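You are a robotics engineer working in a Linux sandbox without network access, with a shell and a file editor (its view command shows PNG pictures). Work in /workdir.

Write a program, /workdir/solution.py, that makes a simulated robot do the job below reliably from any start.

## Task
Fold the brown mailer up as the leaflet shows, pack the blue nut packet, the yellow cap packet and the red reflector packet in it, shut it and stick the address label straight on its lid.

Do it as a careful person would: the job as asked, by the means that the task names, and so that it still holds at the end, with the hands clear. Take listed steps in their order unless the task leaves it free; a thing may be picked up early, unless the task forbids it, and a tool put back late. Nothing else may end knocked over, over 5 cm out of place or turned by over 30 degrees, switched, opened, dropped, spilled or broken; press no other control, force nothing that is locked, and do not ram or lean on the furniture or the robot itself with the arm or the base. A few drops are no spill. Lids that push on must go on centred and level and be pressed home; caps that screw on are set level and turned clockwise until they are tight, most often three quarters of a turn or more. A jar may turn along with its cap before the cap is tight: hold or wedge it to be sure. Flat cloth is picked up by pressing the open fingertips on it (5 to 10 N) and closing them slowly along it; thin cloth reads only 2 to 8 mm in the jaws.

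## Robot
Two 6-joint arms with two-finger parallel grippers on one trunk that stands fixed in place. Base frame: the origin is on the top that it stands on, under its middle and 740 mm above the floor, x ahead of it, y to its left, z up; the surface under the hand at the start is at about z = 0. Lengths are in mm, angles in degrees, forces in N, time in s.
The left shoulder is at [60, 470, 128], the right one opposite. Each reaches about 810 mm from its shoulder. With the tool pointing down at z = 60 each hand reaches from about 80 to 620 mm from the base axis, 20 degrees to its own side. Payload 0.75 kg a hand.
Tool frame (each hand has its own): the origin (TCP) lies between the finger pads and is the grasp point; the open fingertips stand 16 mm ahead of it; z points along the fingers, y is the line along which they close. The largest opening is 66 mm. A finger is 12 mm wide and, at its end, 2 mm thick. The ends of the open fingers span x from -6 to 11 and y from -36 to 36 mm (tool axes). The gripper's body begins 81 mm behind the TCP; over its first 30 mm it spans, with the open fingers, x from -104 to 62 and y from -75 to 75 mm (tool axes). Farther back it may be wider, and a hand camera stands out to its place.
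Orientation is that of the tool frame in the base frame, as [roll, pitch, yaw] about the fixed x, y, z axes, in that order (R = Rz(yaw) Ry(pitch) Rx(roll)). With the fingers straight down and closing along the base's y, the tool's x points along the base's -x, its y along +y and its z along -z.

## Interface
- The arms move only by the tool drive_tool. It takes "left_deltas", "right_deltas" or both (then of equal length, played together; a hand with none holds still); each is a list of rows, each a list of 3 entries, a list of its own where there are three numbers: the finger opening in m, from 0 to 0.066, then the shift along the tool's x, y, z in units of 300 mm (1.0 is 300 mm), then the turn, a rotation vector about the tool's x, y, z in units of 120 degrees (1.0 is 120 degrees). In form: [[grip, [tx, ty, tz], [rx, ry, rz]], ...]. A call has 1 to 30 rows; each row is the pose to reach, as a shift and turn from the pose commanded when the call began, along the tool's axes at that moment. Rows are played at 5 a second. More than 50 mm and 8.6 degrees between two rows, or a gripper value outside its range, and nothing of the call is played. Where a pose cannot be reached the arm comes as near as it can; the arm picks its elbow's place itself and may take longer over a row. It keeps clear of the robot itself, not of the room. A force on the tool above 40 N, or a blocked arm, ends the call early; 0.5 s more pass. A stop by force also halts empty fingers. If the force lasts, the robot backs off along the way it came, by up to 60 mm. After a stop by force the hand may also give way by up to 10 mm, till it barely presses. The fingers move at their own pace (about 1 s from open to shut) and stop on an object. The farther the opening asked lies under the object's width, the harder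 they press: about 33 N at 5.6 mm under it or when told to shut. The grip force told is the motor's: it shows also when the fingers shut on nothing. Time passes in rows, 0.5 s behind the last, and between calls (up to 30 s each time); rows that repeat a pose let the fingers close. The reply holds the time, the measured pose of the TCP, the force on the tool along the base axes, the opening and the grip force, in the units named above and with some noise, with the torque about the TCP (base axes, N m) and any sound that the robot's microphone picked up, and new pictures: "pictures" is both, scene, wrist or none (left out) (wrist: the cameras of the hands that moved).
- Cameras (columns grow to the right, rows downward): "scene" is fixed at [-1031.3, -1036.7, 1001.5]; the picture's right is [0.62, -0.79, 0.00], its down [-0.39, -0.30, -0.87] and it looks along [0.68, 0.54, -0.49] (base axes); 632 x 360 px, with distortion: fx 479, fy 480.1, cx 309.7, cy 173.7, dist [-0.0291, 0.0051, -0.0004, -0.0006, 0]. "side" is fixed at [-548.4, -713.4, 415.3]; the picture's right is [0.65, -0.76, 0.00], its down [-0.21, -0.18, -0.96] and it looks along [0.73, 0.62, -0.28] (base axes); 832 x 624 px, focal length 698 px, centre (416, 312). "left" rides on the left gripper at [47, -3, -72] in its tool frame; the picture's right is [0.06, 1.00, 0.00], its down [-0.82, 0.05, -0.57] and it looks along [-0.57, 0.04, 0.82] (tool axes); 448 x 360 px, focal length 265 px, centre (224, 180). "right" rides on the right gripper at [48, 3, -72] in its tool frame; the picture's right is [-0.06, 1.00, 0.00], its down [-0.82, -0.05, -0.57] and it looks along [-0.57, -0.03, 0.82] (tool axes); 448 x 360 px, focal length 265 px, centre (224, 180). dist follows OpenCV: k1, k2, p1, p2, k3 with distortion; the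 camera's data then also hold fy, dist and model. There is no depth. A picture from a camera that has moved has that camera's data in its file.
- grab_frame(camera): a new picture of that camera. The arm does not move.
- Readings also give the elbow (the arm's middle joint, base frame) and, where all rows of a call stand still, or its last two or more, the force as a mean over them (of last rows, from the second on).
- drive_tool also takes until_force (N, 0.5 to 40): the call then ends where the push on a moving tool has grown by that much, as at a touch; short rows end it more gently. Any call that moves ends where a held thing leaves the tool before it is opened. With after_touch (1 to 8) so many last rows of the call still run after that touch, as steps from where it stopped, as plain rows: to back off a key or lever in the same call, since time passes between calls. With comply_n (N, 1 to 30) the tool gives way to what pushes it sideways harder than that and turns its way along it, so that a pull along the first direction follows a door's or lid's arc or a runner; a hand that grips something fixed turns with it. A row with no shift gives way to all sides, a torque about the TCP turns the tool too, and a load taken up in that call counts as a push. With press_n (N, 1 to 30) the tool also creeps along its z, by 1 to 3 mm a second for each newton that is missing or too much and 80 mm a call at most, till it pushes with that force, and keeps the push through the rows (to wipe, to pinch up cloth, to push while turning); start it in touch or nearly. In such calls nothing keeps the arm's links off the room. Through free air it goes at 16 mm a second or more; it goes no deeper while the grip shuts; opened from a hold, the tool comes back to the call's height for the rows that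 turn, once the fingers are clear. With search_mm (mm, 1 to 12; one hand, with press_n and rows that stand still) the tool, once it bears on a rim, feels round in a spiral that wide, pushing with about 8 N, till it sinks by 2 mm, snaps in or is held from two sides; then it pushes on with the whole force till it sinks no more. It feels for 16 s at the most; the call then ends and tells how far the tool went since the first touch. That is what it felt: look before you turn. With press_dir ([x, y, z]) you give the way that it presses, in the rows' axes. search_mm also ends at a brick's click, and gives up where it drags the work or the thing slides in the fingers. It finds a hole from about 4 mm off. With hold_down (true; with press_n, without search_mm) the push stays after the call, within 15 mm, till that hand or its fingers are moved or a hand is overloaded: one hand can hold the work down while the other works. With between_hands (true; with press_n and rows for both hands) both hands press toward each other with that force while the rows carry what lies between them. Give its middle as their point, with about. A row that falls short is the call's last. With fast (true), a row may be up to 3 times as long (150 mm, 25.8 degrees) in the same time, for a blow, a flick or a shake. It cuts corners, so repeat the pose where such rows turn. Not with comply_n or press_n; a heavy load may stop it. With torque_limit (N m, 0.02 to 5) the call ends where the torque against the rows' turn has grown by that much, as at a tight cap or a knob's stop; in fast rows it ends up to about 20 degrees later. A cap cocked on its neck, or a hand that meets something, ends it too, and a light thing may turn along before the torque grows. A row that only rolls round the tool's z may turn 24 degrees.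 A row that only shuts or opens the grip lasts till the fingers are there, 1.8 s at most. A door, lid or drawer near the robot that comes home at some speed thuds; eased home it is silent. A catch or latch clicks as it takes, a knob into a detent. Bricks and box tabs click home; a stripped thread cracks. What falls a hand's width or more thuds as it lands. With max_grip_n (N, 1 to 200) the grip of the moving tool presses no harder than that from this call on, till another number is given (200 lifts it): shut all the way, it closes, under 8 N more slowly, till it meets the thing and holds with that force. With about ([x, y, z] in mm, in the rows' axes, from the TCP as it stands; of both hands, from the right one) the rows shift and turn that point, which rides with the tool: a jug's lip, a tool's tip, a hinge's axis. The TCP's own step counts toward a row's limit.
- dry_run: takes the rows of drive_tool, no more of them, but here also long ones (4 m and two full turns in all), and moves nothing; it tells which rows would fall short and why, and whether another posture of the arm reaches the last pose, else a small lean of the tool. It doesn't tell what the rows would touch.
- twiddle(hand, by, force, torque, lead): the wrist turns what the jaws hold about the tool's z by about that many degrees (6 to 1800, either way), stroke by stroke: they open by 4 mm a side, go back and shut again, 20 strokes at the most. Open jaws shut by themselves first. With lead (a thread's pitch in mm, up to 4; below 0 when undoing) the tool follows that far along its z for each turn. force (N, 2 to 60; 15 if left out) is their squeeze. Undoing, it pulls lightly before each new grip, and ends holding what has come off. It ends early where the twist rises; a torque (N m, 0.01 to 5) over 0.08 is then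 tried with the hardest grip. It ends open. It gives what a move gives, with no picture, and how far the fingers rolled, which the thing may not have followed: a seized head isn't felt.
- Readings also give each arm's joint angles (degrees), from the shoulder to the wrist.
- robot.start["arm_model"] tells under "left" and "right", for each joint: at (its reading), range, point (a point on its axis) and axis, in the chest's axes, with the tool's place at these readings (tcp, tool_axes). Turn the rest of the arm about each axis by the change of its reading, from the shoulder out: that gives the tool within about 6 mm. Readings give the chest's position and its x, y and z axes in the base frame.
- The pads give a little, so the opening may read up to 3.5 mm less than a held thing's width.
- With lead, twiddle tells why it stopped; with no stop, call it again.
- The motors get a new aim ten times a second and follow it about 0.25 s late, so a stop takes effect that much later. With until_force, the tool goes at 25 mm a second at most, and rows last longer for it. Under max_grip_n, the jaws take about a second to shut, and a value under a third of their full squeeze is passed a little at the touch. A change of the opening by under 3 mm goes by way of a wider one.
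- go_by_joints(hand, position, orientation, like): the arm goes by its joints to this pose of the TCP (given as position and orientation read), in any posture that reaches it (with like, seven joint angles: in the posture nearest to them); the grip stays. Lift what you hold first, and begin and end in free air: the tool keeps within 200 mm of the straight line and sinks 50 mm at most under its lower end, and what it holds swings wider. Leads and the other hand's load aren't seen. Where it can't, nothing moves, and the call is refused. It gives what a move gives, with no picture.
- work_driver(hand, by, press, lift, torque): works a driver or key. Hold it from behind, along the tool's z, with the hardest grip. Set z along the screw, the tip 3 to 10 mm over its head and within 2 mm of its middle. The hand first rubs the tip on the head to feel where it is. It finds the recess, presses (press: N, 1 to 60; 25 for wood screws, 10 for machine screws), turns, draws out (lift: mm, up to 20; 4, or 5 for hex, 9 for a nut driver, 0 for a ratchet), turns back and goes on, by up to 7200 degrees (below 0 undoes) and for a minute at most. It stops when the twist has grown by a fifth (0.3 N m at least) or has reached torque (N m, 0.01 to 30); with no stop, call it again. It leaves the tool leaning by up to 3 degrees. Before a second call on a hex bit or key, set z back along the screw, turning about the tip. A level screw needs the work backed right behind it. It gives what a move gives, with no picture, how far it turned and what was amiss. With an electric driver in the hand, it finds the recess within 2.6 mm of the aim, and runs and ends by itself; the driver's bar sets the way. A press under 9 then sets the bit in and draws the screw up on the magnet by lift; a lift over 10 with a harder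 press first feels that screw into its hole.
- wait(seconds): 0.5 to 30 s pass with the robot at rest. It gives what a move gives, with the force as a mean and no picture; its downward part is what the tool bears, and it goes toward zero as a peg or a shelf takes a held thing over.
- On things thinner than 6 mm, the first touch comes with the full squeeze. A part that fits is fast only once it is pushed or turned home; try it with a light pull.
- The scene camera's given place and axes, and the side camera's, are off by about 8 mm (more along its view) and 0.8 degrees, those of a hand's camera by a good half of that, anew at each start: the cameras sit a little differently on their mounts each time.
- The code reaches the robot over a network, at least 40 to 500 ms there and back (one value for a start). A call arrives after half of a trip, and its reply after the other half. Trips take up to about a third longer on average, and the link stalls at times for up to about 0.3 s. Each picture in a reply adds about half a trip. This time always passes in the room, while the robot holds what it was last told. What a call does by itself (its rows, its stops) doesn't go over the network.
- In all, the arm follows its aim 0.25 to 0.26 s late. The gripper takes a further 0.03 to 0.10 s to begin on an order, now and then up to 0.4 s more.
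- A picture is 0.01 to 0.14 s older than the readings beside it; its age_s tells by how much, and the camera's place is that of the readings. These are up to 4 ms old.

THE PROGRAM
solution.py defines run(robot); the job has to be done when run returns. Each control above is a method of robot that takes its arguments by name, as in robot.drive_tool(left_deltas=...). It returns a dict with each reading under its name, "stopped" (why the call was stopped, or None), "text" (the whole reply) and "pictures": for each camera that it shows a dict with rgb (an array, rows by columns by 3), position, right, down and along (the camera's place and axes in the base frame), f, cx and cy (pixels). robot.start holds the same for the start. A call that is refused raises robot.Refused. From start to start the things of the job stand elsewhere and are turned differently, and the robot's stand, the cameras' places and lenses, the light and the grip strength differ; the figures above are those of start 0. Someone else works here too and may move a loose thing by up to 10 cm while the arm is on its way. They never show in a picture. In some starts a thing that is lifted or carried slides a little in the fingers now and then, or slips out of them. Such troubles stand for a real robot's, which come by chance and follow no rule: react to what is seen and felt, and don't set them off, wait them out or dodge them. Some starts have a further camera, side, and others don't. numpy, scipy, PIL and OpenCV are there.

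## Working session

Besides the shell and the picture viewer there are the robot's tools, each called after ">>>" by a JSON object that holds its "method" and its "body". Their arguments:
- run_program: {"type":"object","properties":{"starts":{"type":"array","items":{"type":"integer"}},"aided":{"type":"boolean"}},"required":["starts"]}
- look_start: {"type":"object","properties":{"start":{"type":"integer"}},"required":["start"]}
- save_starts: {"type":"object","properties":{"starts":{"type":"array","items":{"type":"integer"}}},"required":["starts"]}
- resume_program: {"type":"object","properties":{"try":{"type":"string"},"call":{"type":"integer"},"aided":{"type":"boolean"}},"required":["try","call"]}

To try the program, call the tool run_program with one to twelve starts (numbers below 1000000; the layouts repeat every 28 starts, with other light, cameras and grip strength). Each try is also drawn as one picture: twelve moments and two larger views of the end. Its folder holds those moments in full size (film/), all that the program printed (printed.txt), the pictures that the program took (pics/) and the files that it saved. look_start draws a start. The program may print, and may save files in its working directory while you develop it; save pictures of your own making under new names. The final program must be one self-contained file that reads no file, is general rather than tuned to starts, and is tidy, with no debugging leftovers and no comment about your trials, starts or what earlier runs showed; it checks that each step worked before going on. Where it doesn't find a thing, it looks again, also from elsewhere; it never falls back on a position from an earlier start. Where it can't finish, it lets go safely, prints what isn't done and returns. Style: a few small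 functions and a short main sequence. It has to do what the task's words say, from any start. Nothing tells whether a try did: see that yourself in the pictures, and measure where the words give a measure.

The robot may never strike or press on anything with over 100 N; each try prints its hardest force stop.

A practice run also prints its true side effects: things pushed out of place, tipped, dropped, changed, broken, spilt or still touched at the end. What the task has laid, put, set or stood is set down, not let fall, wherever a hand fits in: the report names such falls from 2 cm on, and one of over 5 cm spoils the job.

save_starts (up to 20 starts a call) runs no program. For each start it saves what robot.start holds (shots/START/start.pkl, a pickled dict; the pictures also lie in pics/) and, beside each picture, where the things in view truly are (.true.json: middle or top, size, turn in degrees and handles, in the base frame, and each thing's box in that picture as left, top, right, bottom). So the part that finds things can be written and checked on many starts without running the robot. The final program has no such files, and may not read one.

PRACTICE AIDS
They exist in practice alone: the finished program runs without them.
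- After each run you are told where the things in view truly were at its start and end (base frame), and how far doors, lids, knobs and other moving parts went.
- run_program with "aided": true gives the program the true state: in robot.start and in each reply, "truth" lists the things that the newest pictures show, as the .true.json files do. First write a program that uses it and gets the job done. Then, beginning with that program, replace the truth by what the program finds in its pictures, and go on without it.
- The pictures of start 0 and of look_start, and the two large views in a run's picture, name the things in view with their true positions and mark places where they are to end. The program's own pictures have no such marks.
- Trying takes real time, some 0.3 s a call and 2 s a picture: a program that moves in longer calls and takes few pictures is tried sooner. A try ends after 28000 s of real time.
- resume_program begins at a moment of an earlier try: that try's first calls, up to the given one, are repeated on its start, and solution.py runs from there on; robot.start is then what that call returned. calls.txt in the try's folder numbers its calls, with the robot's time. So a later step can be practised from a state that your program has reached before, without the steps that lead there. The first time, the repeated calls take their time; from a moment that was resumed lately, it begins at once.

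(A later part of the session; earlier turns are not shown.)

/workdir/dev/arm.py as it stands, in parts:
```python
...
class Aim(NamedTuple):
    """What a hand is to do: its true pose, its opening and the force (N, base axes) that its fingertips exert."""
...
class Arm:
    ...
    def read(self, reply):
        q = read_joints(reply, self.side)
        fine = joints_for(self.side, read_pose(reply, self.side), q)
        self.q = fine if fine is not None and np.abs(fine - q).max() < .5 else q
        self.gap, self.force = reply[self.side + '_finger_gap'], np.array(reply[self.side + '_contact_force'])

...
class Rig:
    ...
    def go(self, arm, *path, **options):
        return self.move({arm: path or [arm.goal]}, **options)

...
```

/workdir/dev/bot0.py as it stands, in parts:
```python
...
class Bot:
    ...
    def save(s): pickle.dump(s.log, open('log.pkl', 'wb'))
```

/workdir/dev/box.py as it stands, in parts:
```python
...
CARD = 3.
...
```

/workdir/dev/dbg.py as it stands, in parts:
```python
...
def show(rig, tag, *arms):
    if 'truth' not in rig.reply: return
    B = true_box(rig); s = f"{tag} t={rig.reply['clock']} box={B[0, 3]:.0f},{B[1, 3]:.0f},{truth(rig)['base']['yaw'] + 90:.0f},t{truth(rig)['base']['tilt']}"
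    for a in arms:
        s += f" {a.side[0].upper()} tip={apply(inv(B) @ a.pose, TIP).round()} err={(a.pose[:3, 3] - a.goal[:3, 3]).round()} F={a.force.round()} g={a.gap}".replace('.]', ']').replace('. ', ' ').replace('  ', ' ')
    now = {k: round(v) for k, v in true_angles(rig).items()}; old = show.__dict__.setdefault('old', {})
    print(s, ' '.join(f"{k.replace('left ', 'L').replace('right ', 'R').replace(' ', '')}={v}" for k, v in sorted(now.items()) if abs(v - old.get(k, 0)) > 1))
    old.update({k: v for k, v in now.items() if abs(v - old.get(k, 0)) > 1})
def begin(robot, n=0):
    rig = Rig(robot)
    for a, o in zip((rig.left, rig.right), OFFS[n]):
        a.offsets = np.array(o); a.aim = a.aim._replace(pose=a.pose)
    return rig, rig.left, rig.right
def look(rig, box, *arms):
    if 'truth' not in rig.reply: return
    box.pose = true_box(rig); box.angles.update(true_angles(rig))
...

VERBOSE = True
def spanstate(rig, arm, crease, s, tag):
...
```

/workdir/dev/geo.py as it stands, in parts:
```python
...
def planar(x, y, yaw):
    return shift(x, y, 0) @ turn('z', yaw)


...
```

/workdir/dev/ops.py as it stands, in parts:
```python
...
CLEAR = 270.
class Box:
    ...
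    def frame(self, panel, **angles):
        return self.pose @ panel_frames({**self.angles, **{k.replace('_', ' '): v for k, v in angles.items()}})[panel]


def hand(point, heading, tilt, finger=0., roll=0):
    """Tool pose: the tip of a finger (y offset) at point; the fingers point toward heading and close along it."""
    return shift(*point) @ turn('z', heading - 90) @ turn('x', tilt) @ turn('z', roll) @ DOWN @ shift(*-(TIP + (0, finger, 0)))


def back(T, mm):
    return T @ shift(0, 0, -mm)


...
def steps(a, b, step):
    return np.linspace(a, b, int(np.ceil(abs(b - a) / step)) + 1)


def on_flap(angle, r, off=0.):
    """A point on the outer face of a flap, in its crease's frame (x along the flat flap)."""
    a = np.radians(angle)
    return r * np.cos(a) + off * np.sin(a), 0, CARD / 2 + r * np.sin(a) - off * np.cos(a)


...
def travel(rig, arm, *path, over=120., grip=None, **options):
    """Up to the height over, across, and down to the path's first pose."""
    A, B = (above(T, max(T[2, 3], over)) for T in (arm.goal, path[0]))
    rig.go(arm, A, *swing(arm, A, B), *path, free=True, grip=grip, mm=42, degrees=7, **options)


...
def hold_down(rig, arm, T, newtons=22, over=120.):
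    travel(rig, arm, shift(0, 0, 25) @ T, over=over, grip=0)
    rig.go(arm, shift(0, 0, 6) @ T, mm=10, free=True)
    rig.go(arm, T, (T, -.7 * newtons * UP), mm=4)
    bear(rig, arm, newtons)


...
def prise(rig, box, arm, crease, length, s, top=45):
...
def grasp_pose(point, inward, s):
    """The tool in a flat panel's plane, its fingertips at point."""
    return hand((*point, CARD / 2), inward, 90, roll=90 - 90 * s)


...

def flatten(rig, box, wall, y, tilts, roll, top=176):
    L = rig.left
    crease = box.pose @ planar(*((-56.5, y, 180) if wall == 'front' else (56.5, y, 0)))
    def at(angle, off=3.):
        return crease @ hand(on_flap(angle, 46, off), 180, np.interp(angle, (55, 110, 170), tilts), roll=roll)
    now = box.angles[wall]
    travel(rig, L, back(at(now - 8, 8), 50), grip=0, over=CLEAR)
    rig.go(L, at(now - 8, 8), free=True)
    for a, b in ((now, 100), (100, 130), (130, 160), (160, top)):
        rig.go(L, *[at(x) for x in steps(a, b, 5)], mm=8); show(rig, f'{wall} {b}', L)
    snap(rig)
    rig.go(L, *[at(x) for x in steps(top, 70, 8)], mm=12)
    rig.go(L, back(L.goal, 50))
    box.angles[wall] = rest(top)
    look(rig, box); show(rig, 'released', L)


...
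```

>>> {"method": "run_program", "body": {"starts": [0], "aided": true}}

```text
start 0: the program ran to its end; ended at 180 s after 77 calls; force stops 2, the hardest at 55 N; side effects: spares box right inner is still touched; picture: runs/026_start0/film.png
truly, at the start (base frame, mm): brown mailer middle [102.0, 191.0, 2.0], turned -83.0 degrees; blue nut packet middle [17.0, -185.0, 20.0], turned 3.0 degrees; brown mailer inside top [106.0, 192.0, 3.0], turned -83.0 degrees; yellow cap packet middle [28.0, -265.0, 20.0], turned 7.0 degrees; red reflector packet middle [120.0, -217.0, 20.0], turned -83.0 degrees; address label middle [217.0, -209.0, 87.0], turned -85.0 degrees; brown mailer right lid wing middle [284.0, 103.0, 2.0], turned to 0.0 degrees (shut 90.0, open 0.0); brown mailer right back ear middle [200.0, 82.0, 2.0], turned to 0.0 degrees (shut 90.0, open 0.0); brown mailer right inner wall middle [124.0, -1.0, 2.0], turned to 0.0 degrees (shut 90.0, open 0.0); label feeder middle [260.0, -206.0, 49.0], turned -85.0 degrees; brown mailer right wall top middle [120.0, 31.0, 2.0], turned to 0.0 degrees (shut 90.0, open 0.0); brown mailer right outer wall middle [116.0, 64.0, 2.0], turned to -0.0 degrees (shut 90.0, open 0.0); brown mailer lid middle [271.0, 211.0, 2.0], turned to -0.0 degrees (shut 90.0, open 0.0); mailer leaflet middle [520.0, 153.0, 133.0], turned -94.0 degrees; brown mailer back wall middle [187.0, 201.0, 2.0], turned to -0.0 degrees (shut 90.0, open 0.0); brown mailer tuck flap middle [351.0, 220.0, 2.0], turned to -0.0 degrees (shut 90.0, open 0.0)
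truly, at the end (base frame, mm): brown mailer middle [75.0, 211.0, 2.0], turned -79.0 degrees; blue nut packet middle [17.0, -185.0, 20.0], turned 3.0 degrees; brown mailer inside top [78.0, 212.0, 3.0], turned -79.0 degrees; yellow cap packet middle [28.0, -265.0, 20.0], turned 7.0 degrees; red reflector packet middle [120.0, -217.0, 20.0], turned -83.0 degrees; address label middle [217.0, -209.0, 87.0], turned -85.0 degrees; brown mailer right inner wall middle [111.0, 21.0, 2.0], turned to 0.1 degrees (shut 90.0, open 0.0); brown mailer right wall top middle [105.0, 53.0, 2.0], turned to -0.1 degrees (shut 90.0, open 0.0); brown mailer right outer wall middle [99.0, 85.0, 2.0], turned to 0.0 degrees (shut 90.0, open 0.0); brown mailer front wall middle [0.0, 196.0, 24.0], turned to 48.8 degrees (shut 90.0, open 0.0); brown mailer right back ear middle [160.0, 106.0, 29.0], turned to -7.1 degrees (shut 90.0, open 0.0); brown mailer right front ear middle [24.0, 79.0, 23.0], turned to 1.3 degrees (shut 90.0, open 0.0); brown mailer right lid wing middle [169.0, 118.0, 115.0], turned to 0.2 degrees (shut 90.0, open 0.0); brown mailer left front ear middle [-22.0, 314.0, 23.0], turned to 0.0 degrees (shut 90.0, open 0.0); brown mailer back wall middle [135.0, 223.0, 31.0], turned to 80.2 degrees (shut 90.0, open 0.0); brown mailer lid middle [148.0, 225.0, 114.0], turned to 1.1 degrees (shut 90.0, open 0.0)
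truly, parts that move: brown mailer right lid wing turns from 90 (shut) to 0 (open) degrees: 0 at the start, 0 to 0.2 on the way, 0.2 at the end; brown mailer right back ear turns from 90 (shut) to 0 (open) degrees: 0 at the start, -23.3 to 0.3 on the way, -7.1 at the end; brown mailer right inner wall turns from 90 (shut) to 0 (open) degrees: 0 at the start, 0 to 1.4 on the way, 0.1 at the end; brown mailer right wall top turns from 90 (shut) to 0 (open) degrees: 0 at the start, -1 to 0 on the way, -0.1 at the end; brown mailer right outer wall turns from 90 (shut) to 0 (open) degrees: -0 at the start, -1.2 to 0.2 on the way, 0 at the end; brown mailer lid turns from 90 (shut) to 0 (open) degrees: -0 at the start, -0 to 11.8 on the way, 1.1 at the end; brown mailer back wall turns from 90 (shut) to 0 (open) degrees: -0 at the start, -0 to 146.1 on the way, 80.2 at the end; brown mailer tuck flap turns from 90 (shut) to 0 (open) degrees: -0 at the start, -0 to 49 on the way, 20.3 at the end
back=2 front=36
up t=62.3 box=76,198,16,t0 L tip=[-54 43 42] err=[ 2 -1 1] F=[ 2 -0 9] g=2.6 back=0 front=96
released t=69.3 box=73,206,14,t0 L tip=[-114  33  60] err=[-0 0 -3] F=[-0 -0 -2] g=25.2 front=49
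 hover f=(-4.1,8.0) r=(55.1,4.8) F=-0,0 M=0.06 g=59.3
 down f=(-3.0,3.5) r=(55.6,1.1) F=-3,20 M=-0.20 g=58.6
 shut f=(-1.5,3.4) r=(53.4,1.1) F=3,21 M=0.54 g=55.0
 roll f=(-1.7,3.6) r=(52.1,13.2) F=2,16 M=0.67 g=54.7
 roll f=(-1.6,4.0) r=(48.5,24.2) F=2,22 M=0.65 g=54.0
 roll f=(-1.3,4.3) r=(42.0,34.4) F=4,22 M=0.50 g=52.8
 roll f=(-0.4,4.8) r=(35.9,41.2) F=6,21 M=0.18 g=51.4
tuck prised t=112.3 box=69,208,13,t0 R tip=[  1 -173  3] err=[ 2 -1 -0] F=[-0 7 24] g=0.0 tuck=22
pinch t=121.6 box=69,208,13,t0 L tip=[247 -2 28] err=[-2 -2 -2] F=[-0 -1 3] g=2.2 lid=2 tuck=45
lift 30 t=124.7 box=69,208,13,t0 L tip=[191 -3 142] err=[-0 -3 -4] F=[ 2 -3 -1] g=1.9 back=32 lid=12 tuck=32
lift 70 t=128.6 box=69,208,13,t0 L tip=[ 33 -2 197] err=[ 1 -2 1] F=[1 4 2] g=1.9 back=85 tuck=23
lift 110 t=132.5 box=69,208,13,t0 L tip=[-97  0 127] err=[-4 -0 2] F=[-2 2 6] g=1.9 lid=10 tuck=12
released t=139.0 box=70,208,13,t0 L tip=[116 -2 225] err=[-0 -2 -3] F=[ 0 0 -1] g=24.7 back=65 lid=1 tuck=20
back 100 t=148.3 box=70,208,13,t0 L tip=[ 54 -30 46] err=[ 2 0 -2] F=[ 3 -2 0] g=0.0 back=95
back 130 t=150.5 box=69,208,13,t0 L tip=[ 33 -31 38] err=[ 3 0 -1] F=[ 3 -2 1] g=0.0 back=124 Rfrontear=2
back 160 t=152.8 box=69,208,13,t0 L tip=[ 23 -30 29] err=[7 2 9] F=[ 6 14 32] g=0.0 back=142 Lbackear=-7 Rbackear=-7
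stopped in row 4 (left hand): the force on the tool passed its limit at 47 N (the readings are from after the stop); the commanded pose is now the measured one
back 176 t=154.3 box=69,208,13,t0 L tip=[ 21 -30 27] err=[0 0 0] F=[0 3 8] g=0.0 back=145 Lbackear=-19 Rbackear=-19
stopped in row 3 (left hand): the force on the tool passed its limit at 55 N (the readings are from after the stop); the commanded pose is now the measured one
released t=157.6 box=67,208,13,t0 L tip=[ 37 -32 76] err=[ 1 -2 1] F=[-0 -0 -1] g=0.0 back=107 Rbackear=-7
front 100 t=167.5 box=75,211,11,t0 L tip=[-60  0 46] err=[ 0 -1 -2] F=[-2 -3 -1] g=0.0 back=80
front 130 t=169.8 box=75,211,11,t0 L tip=[-38  2 38] err=[-0 -1 -1] F=[-2 -2 -1] g=0.0 
front 160 t=172.1 box=75,211,11,t0 L tip=[-23  3 19] err=[-0 -0 -1] F=[-2 -2 -1] g=0.0 
front 176 t=173.9 box=75,211,11,t0 L tip=[-19  2  8] err=[ 1 -1 -0] F=[ 0 -1 2] g=0.0 
released t=179.7 box=75,211,11,t0 L tip=[-117  -0  79] err=[-2 -1 -3] F=[ 0 -0 -2] g=0.0
```

```bash
cd /workdir; cat runs/026_start0/printed.txt | head -34 | cut -c1-150
```

```text
 hover f=(-4.8,10.1) r=(61.1,6.4) F=1,1 M=0.03 g=66.0
 down f=(-3.7,1.7) r=(62.2,-1.6) F=0,20 M=0.75 g=66.0
 shut f=(-3.7,1.8) r=(59.1,-1.3) F=2,23 M=0.81 g=62.9
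 roll f=(-2.6,2.0) r=(53.5,11.5) F=1,3 M=0.07 g=56.9
 hover f=(-3.2,8.9) r=(62.7,5.5) F=-1,2 M=-0.01 g=66.0
 down f=(-3.7,1.5) r=(62.3,-1.4) F=-1,24 M=0.91 g=66.0
 shut f=(-3.5,1.9) r=(58.1,-0.9) F=2,24 M=0.77 g=61.7
 roll f=(-3.6,2.0) r=(56.7,12.6) F=2,20 M=0.83 g=61.2
 roll f=(-3.6,2.1) r=(52.8,24.7) F=-0,25 M=0.90 g=60.7
 roll f=(-2.5,3.0) r=(45.7,36.6) F=2,16 M=0.60 g=58.8
 roll f=(-2.6,2.9) r=(45.1,37.4) F=3,21 M=0.66 g=58.8
front prised t=47.1 box=102,193,7,t0 front=18
pinch t=56.0 box=107,193,6,t0 L tip=[-93 43 23] err=[ 1 -1 -2] F=[-1 -1 1] g=2.4 front=32
carried t=58.7 box=76,203,17,t2 L tip=[-90 44 28] err=[ 2 2 -2] F=[3 6 0] g=2.6 back=2 front=36
up t=62.3 box=76,198,16,t0 L tip=[-54 43 42] err=[ 2 -1 1] F=[ 2 -0 9] g=2.6 back=0 front=96
released t=69.3 box=73,206,14,t0 L tip=[-114  33  60] err=[-0 0 -3] F=[-0 -0 -2] g=25.2 front=49
 hover f=(-4.1,8.0) r=(55.1,4.8) F=-0,0 M=0.06 g=59.3
 down f=(-3.0,3.5) r=(55.6,1.1) F=-3,20 M=-0.20 g=58.6
 shut f=(-1.5,3.4) r=(53.4,1.1) F=3,21 M=0.54 g=55.0
 roll f=(-1.7,3.6) r=(52.1,13.2) F=2,16 M=0.67 g=54.7
 roll f=(-1.6,4.0) r=(48.5,24.2) F=2,22 M=0.65 g=54.0
 roll f=(-1.3,4.3) r=(42.0,34.4) F=4,22 M=0.50 g=52.8
 roll f=(-0.4,4.8) r=(35.9,41.2) F=6,21 M=0.18 g=51.4
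tuck prised t=112.3 box=69,208,13,t0 R tip=[  1 -173  3] err=[ 2 -1 -0] F=[-0 7 24] g=0.0 tuck=22
pinch t=121.6 box=69,208,13,t0 L tip=[247 -2 28] err=[-2 -2 -2] F=[-0 -1 3] g=2.2 lid=2 tuck=45
lift 30 t=124.7 box=69,208,13,t0 L tip=[191 -3 142] err=[-0 -3 -4] F=[ 2 -3 -1] g=1.9 back=32 lid=12 tuck=32
lift 70 t=128.6 box=69,208,13,t0 L tip=[ 33 -2 197] err=[ 1 -2 1] F=[1 4 2] g=1.9 back=85 tuck=23
lift 110 t=132.5 box=69,208,13,t0 L tip=[-97  0 127] err=[-4 -0 2] F=[-2 2 6] g=1.9 lid=10 tuck=12
released t=139.0 box=70,208,13,t0 L tip=[116 -2 225] err=[-0 -2 -3] F=[ 0 0 -1] g=24.7 back=65 lid=1 tuck=20
back 100 t=148.3 box=70,208,13,t0 L tip=[ 54 -30 46] err=[ 2 0 -2] F=[ 3 -2 0] g=0.0 back=95
back 130 t=150.5 box=69,208,13,t0 L tip=[ 33 -31 38] err=[ 3 0 -1] F=[ 3 -2 1] g=0.0 back=124 Rfrontear=2
back 160 t=152.8 box=69,208,13,t0 L tip=[ 23 -30 29] err=[7 2 9] F=[ 6 14 32] g=0.0 back=142 Lbackear=-7 Rbackear=-7
stopped in row 4 (left hand): the force on the tool passed its limit at 47 N (the readings are from after the stop); the commanded pose is now the mea
back 176 t=154.3 box=69,208,13,t0 L tip=[ 21 -30 27] err=[0 0 0] F=[0 3 8] g=0.0 back=145 Lbackear=-19 Rbackear=-19
```

```bash
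cd /workdir; ls runs/026_start0/pics; tail -5 runs/026_start0/calls.txt; grep -n grab runs/026_start0/calls.txt; python3 - <<'E'
from PIL import Image
import glob
fs=sorted(glob.glob('runs/026_start0/pics/*side.png'))[1:]
W=Image.new('RGB',(640*len(fs),560))
for i,f in enumerate(fs): W.paste(Image.open(f).convert('RGB').crop((120,170,440,450)).resize((640,560),Image.LANCZOS).point(lambda v:int(255*(v/255)**.65)),(640*i,0))
W.save('pics/m.png')
E
```

```text
000_left.json
000_left.png
000_right.json
000_right.png
000_scene.json
000_scene.png
000_side.json
000_side.png
076_side.json
076_side.png
087_side.json
087_side.png
098_side.json
098_side.png
73 172.1 s drive_tool
74 173.9 s drive_tool
75 174.3 s grab_frame
76 178.4 s drive_tool
77 179.7 s drive_tool
57:57 132.8 s grab_frame
66:66 154.7 s grab_frame
75:75 174.3 s grab_frame
```

View /workdir/pics/m.png

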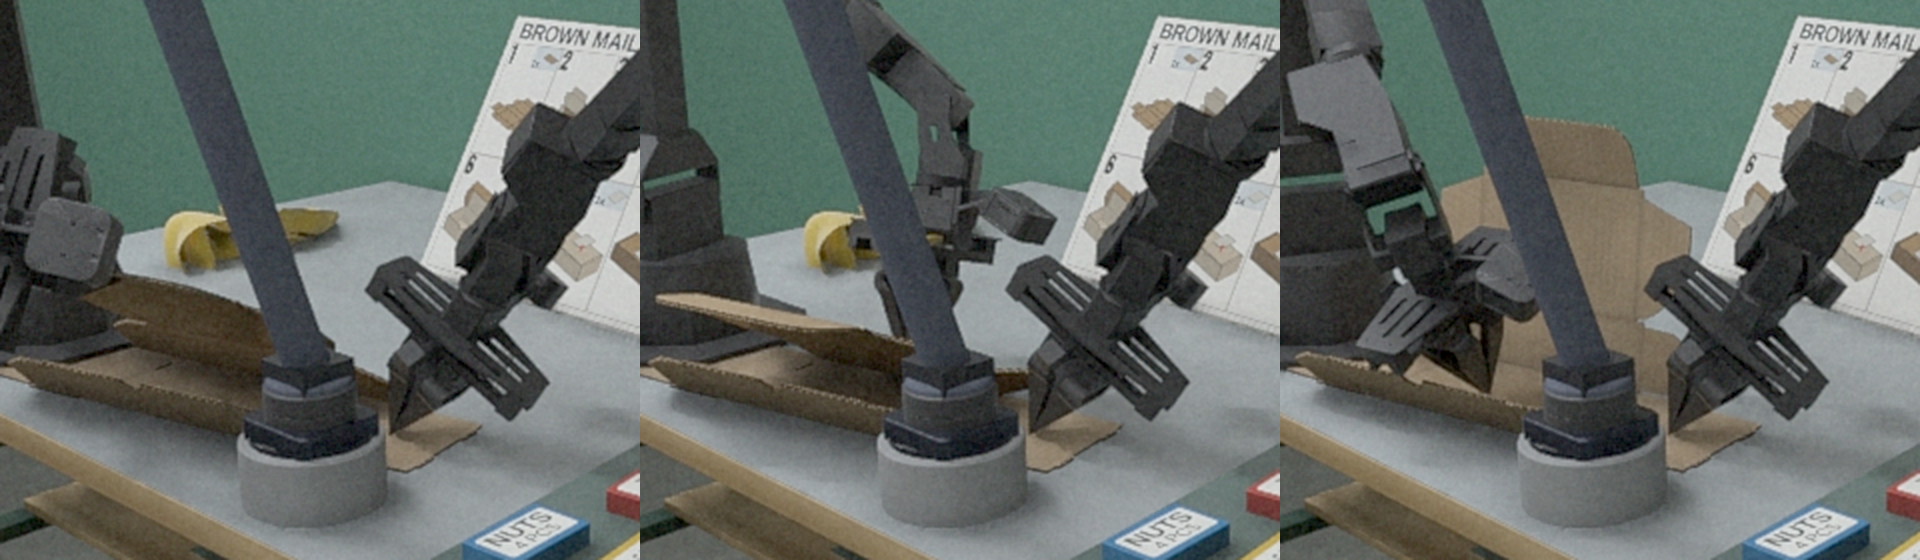

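```bash
cd /workdir
cat >> dev/dbg.py <<'E'

import pickle, base64
class Counted:
    def __init__(s, robot, n): s.r, s.n, s.start = robot, n, robot.start
    def __getattr__(s, k):
        def f(**a):
            s.n += 1
            return getattr(s.r, k)(**a)
        return f
def staged(robot, stages, rig=None):
    box = Box(); box.pose = planar(102, 191, 7); marks = {}; first = None
    if rig is None:
        rig = begin(Counted(robot, 0))[0]
    rig.box = box
    if RESUME:
        first, (n, arms, box.__dict__) = pickle.loads(base64.b64decode(RESUME))
        if isinstance(rig.robot, Counted): rig.robot.n = n
        for a, d in zip(rig.arms.values(), arms):
            a.__dict__.update(d); a.aim = Aim(*d['aim'])
    for name, f in stages:
        if first and name != first: continue
        first = None
        if isinstance(rig.robot, Counted):
            marks[name] = pickle.loads(pickle.dumps((rig.robot.n, [{**a.__dict__, 'aim': tuple(a.aim)} for a in rig.arms.values()], box.__dict__)))
            pickle.dump(marks, open('marks.pkl', 'wb')); print('==', name, rig.robot.n)
        if f: f(rig, box)
        else: return
E
cat > dev/mk.sh <<'E'
#!/bin/sh
# mk.sh exp.py [TRY STAGE]
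cd /workdir; cat dev/geo.py dev/box.py dev/arm.py dev/dbg.py dev/ops.py "$1" > solution.py
python3 - "$2" "$3" >> solution.py <<'P'
import sys,pickle,base64,glob
t,s=sys.argv[1:]
if t:
    d=glob.glob(f'runs/{t}*')[0]; m=pickle.load(open(d+'/marks.pkl','rb'))[s]
    print('RESUME =',base64.b64encode(pickle.dumps((s,m)))); print('resume',d[5:],'call',m[0],file=sys.stderr)
else: print('RESUME = None')
P
python3 -m py_compile solution.py
E
python3 - <<'E'
s=open('/workdir/dev/ops.py').read()
a=s.index('def flatten('); 
s=s[:a]+'''def back_wall(rig, box):
    L, R = rig.left, rig.right
    prise(rig, box, L, planar(225, 0, 0), 52, -1)
    box.angles['tuck'] = 22
    hold_down(rig, R, box.pose @ hand((0, -172, CARD), 90, 33), 25)
    look(rig, box); show(rig, 'tuck prised', R)
    G = grasp_pose((255, 20), 180, -1)
    T = box.frame('tuck', tuck=50) @ G
    travel(rig, L, back(T, 30), grip=52, over=90)
    rig.go(L, T, mm=8)
    rig.go(L, *[T] * 5, grip=0); show(rig, 'pinch', L)
    def at(a, lid=12):
        return box.frame('tuck', back=a, lid=np.interp(a, (0, 30), (0, lid)), tuck=np.interp(a, (0, 40, 110, 140), (50, 30, 10, 5))) @ G
    for a, b in ((0, 110), (110, 130), (130, 138), (138, 144)):
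        rig.go(L, *[at(x) for x in steps(a, b, 4)], mm=15); show(rig, f'lift {b}', L)
    rig.go(L, *[box.frame('tuck', back=a, lid=np.interp(a, (78, 144), (2, 12)), tuck=np.interp(a, (78, 144), (20, 5))) @ G for a in steps(144, 78, 5)])
    rig.go(L, *[L.goal] * 3, back(L.goal, 35), grip=25)
    box.angles.update(back=78, lid=2)
    look(rig, box); show(rig, 'released', L)


def front_wall(rig, box):
    L = rig.left
    crease = box.pose @ planar(-56.5, 35, 180)
    def at(angle, off=3.):
        return crease @ hand(on_flap(angle, 46, off), 180, np.interp(angle, (55, 110, 170), (42, 35, 25)))
    now = box.angles['front']
    travel(rig, L, back(at(now - 8, 8), 50), grip=0, over=CLEAR)
    rig.go(L, at(now - 8, 8), free=True)
    for top in (120, 130, 136, 142, 148, 154):
        rig.go(L, *[at(x) for x in steps(now, top, 5)], mm=8); show(rig, f'front {top}', L)
        now = 55
        rig.go(L, *[at(x) for x in steps(top, now, 8)], mm=12); show(rig, f' rest', L)
    rig.go(L, back(L.goal, 50))
'''
open('/workdir/dev/ops.py','w').write(s)
E
cat > dev/e9.py <<'E'

def run(robot, rig=None):
    staged(robot, [('carry', carry), ('back', back_wall), ('front', front_wall), ('end', None)], rig)
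E
sed -i 's/^VERBOSE = True/VERBOSE = False/' dev/dbg.py; sh dev/mk.sh dev/e9.py; python3 dev/dry.py
```

```text
travel:445<try_prise:471 {'lq': '[-103  -15   33    0   50  -63]..[-64  39 137   3 110 -21]'}
try_prise:474<prise:493 {'L:f-/table': -1}
try_prise:476<prise:493 {'L:f-/table': 0}
try_prise:474<prise:493 {'L:f-/table': -1}
try_prise:476<prise:493 {'L:f-/table': 0}
try_prise:474<prise:493 {'L:f-/table': -1}
try_prise:476<prise:493 {'L:f-/table': 0}
try_prise:474<prise:493 {'L:f-/table': -1}
try_prise:476<prise:493 {'L:f-/table': 0}Traceback (most recent call last):
  File "/workdir/dev/dry.py", line 37, in <module>
    S.run(Rb,rig); print('calls',rig.calls,'sim s',rig.rows*.2)
    ~~~~~^^^^^^^^
  File "/workdir/solution.py", line 560, in run
    staged(robot, [('carry', carry), ('back', back_wall), ('front', front_wall), ('end', None)], rig)
    ~~~~~~^^^^^^^^^^^^^^^^^^^^^^^^^^^^^^^^^^^^^^^^^^^^^^^^^^^^^^^^^^^^^^^^^^^^^^^^^^^^^^^^^^^^^^^^^^^
  File "/workdir/solution.py", line 387, in staged
    if f: f(rig, box)
          ~^^^^^^^^^^
  File "/workdir/solution.py", line 507, in carry
    prise(rig, box, L, planar(-56.5, 45, 180), 59, 1, 36)
    ~~~~~^^^^^^^^^^^^^^^^^^^^^^^^^^^^^^^^^^^^^^^^^^^^^^^^
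  File "/workdir/solution.py", line 497, in prise
    raise Trouble('a flap would not lift')
solution.Trouble: a flap would not lift
```

>>> {"method": "run_program", "body": {"starts": [0], "aided": true}}

```text
start 0: the program ran to its end; ended at 178 s after 65 calls; force stops 0; side effects: spares box right inner is still touched; picture: runs/027_start0/film.png
truly, at the start (base frame, mm): brown mailer middle [102.0, 191.0, 2.0], turned -83.0 degrees; blue nut packet middle [17.0, -185.0, 20.0], turned 3.0 degrees; brown mailer inside top [106.0, 192.0, 3.0], turned -83.0 degrees; yellow cap packet middle [28.0, -265.0, 20.0], turned 7.0 degrees; red reflector packet middle [120.0, -217.0, 20.0], turned -83.0 degrees; address label middle [217.0, -209.0, 87.0], turned -85.0 degrees; brown mailer right lid wing middle [284.0, 103.0, 2.0], turned to 0.0 degrees (shut 90.0, open 0.0); brown mailer right back ear middle [200.0, 82.0, 2.0], turned to 0.0 degrees (shut 90.0, open 0.0); brown mailer right inner wall middle [124.0, -1.0, 2.0], turned to 0.0 degrees (shut 90.0, open 0.0); label feeder middle [260.0, -206.0, 49.0], turned -85.0 degrees; brown mailer right wall top middle [120.0, 31.0, 2.0], turned to 0.0 degrees (shut 90.0, open 0.0); brown mailer right outer wall middle [116.0, 64.0, 2.0], turned to -0.0 degrees (shut 90.0, open 0.0); brown mailer lid middle [271.0, 211.0, 2.0], turned to -0.0 degrees (shut 90.0, open 0.0); mailer leaflet middle [520.0, 153.0, 133.0], turned -94.0 degrees; brown mailer back wall middle [187.0, 201.0, 2.0], turned to -0.0 degrees (shut 90.0, open 0.0); brown mailer tuck flap middle [351.0, 220.0, 2.0], turned to -0.0 degrees (shut 90.0, open 0.0)
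truly, at the end (base frame, mm): brown mailer middle [71.0, 209.0, 2.0], turned -78.0 degrees; blue nut packet middle [17.0, -185.0, 20.0], turned 3.0 degrees; brown mailer inside top [75.0, 209.0, 3.0], turned -78.0 degrees; yellow cap packet middle [28.0, -265.0, 20.0], turned 7.0 degrees; red reflector packet middle [120.0, -217.0, 20.0], turned -83.0 degrees; address label middle [217.0, -209.0, 87.0], turned -85.0 degrees; brown mailer right inner wall middle [112.0, 20.0, 1.0], turned to 1.2 degrees (shut 90.0, open 0.0); brown mailer right wall top middle [106.0, 51.0, 1.0], turned to -1.1 degrees (shut 90.0, open 0.0); brown mailer right outer wall middle [99.0, 84.0, 2.0], turned to -0.0 degrees (shut 90.0, open 0.0); brown mailer right back ear middle [160.0, 105.0, 29.0], turned to -1.1 degrees (shut 90.0, open 0.0); brown mailer right front ear middle [36.0, 78.0, 29.0], turned to -1.0 degrees (shut 90.0, open 0.0); brown mailer front wall middle [11.0, 195.0, 30.0], turned to 79.3 degrees (shut 90.0, open 0.0); brown mailer left front ear middle [-15.0, 313.0, 29.0], turned to -1.0 degrees (shut 90.0, open 0.0); brown mailer right lid wing middle [176.0, 120.0, 113.0], turned to 0.3 degrees (shut 90.0, open 0.0); brown mailer left outer wall middle [44.0, 334.0, 2.0], turned to 0.0 degrees (shut 90.0, open 0.0); brown mailer back wall middle [134.0, 222.0, 30.0], turned to 75.2 degrees (shut 90.0, open 0.0)
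truly, parts that move: brown mailer right lid wing turns from 90 (shut) to 0 (open) degrees: 0 at the start, 0 to 0.3 on the way, 0.3 at the end; brown mailer right back ear turns from 90 (shut) to 0 (open) degrees: 0 at the start, -6.3 to 0.4 on the way, -1.1 at the end; brown mailer right inner wall turns from 90 (shut) to 0 (open) degrees: 0 at the start, 0 to 4.4 on the way, 1.2 at the end; brown mailer right wall top turns from 90 (shut) to 0 (open) degrees: 0 at the start, -1.1 to 2.9 on the way, -1.1 at the end; brown mailer right outer wall turns from 90 (shut) to 0 (open) degrees: -0 at the start, -7.7 to 0.3 on the way, -0 at the end; brown mailer lid turns from 90 (shut) to 0 (open) degrees: -0 at the start, -0.1 to 16.3 on the way, 2.9 at the end; brown mailer back wall turns from 90 (shut) to 0 (open) degrees: -0 at the start, -0 to 113.9 on the way, 75.2 at the end; brown mailer tuck flap turns from 90 (shut) to 0 (open) degrees: -0 at the start, -0 to 47.7 on the way, 18.9 at the end
== carry 0
front prised t=28.2 box=106,192,6,t0 front=18
pinch t=37.1 box=110,192,6,t1 L tip=[-92 45 24] err=[ 0 -0 -1] F=[-0 0 2] g=2.4 front=32
carried t=39.8 box=77,201,18,t2 L tip=[-90 45 30] err=[ 2 -0 0] F=[3 4 0] g=2.6 back=2 front=36
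up t=43.2 box=76,197,17,t0 L tip=[-53 45 43] err=[ 1 -1 2] F=[ 2 2 11] g=2.6 back=0 front=95
released t=50.1 box=73,206,14,t0 L tip=[-115  33  61] err=[-2 -0 -2] F=[-0 0 -3] g=25.2 front=48
== back 21
tuck prised t=93.5 box=68,208,13,t0 R tip=[  1 -173  3] err=[ 1 -0 -0] F=[ 0 5 25] g=0.0 tuck=22
pinch t=102.6 box=69,208,13,t0 L tip=[240 20 22] err=[-3 -1 -2] F=[ 1 -1 2] g=2.2 lid=2 tuck=44
lift 110 t=111.8 box=69,208,13,t0 L tip=[-40 20 171] err=[ 3 0 -2] F=[ 4 3 -3] g=1.9 back=114 lid=7 Rinner=4 Router=-6 Rtop=2 tuck=12
lift 130 t=113.9 box=69,208,13,t0 L tip=[-90 20 129] err=[ 4 1 -1] F=[ 7 2 -2] g=1.9 tuck=9
lift 138 t=115.4 box=67,208,14,t1 L tip=[-102  21 107] err=[ 7 1 -1] F=[ 7 2 -0] g=1.9 lid=11 Rbackear=-2 Rinner=2 Router=-3 tuck=7
lift 144 t=116.8 box=66,208,14,t1 L tip=[-111  20  89] err=[ 6 -0 -1] F=[7 4 1] g=1.9 lid=16 Rbackear=-6
released t=123.9 box=67,208,14,t0 L tip=[ 77 18 229] err=[-1 -0 -2] F=[ 0 0 -2] g=24.7 back=76 lid=3 Rbackear=-1 Router=-1 Rtop=0 tuck=19
== front 50
front 120 t=133.4 box=71,209,13,t0 L tip=[-45 35 43] err=[-5 0 -0] F=[-4 -4 2] g=0.0 front=108
 rest t=136.2 box=71,209,12,t0 L tip=[-91 34 37] err=[-1 2 -0] F=[3 2 1] g=0.0 front=56
front 130 t=140.3 box=71,209,12,t0 L tip=[-37 36 39] err=[-3 1 0] F=[-4 -2 4] g=0.0 front=120
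 rest t=143.4 box=71,209,12,t0 L tip=[-91 33 37] err=[-0 1 -1] F=[ 1 1 -0] g=0.0 front=62
front 136 t=147.9 box=71,209,12,t0 L tip=[-33 35 36] err=[-3 1 0] F=[-3 -3 4] g=0.0 front=126
 rest t=151.2 box=71,209,12,t0 L tip=[-91 35 37] err=[-1 3 -0] F=[2 1 0] g=0.0 front=68
front 142 t=155.9 box=71,209,12,t0 L tip=[-29 35 33] err=[-2 1 1] F=[-2 -4 3] g=0.0 front=133
 rest t=159.2 box=71,209,12,t0 L tip=[-91 33 38] err=[-1 1 0] F=[1 2 1] g=0.0 front=72
front 148 t=164.1 box=71,209,12,t0 L tip=[-27 35 31] err=[-3 0 2] F=[-2 -1 9] g=0.0 front=137 Lfrontear=-2
 rest t=167.6 box=71,209,12,t0 L tip=[-91 33 37] err=[-1 1 -1] F=[2 2 0] g=0.0 front=76
front 154 t=172.7 box=71,209,12,t0 L tip=[-25 35 29] err=[-4 0 5] F=[-4 1 16] g=0.0 front=140 Lfrontear=-4
 rest t=176.4 box=71,209,12,t0 L tip=[-91 34 36] err=[-1 2 -1] F=[1 2 1] g=0.0 front=79 Lfrontear=-1
== end 65
```

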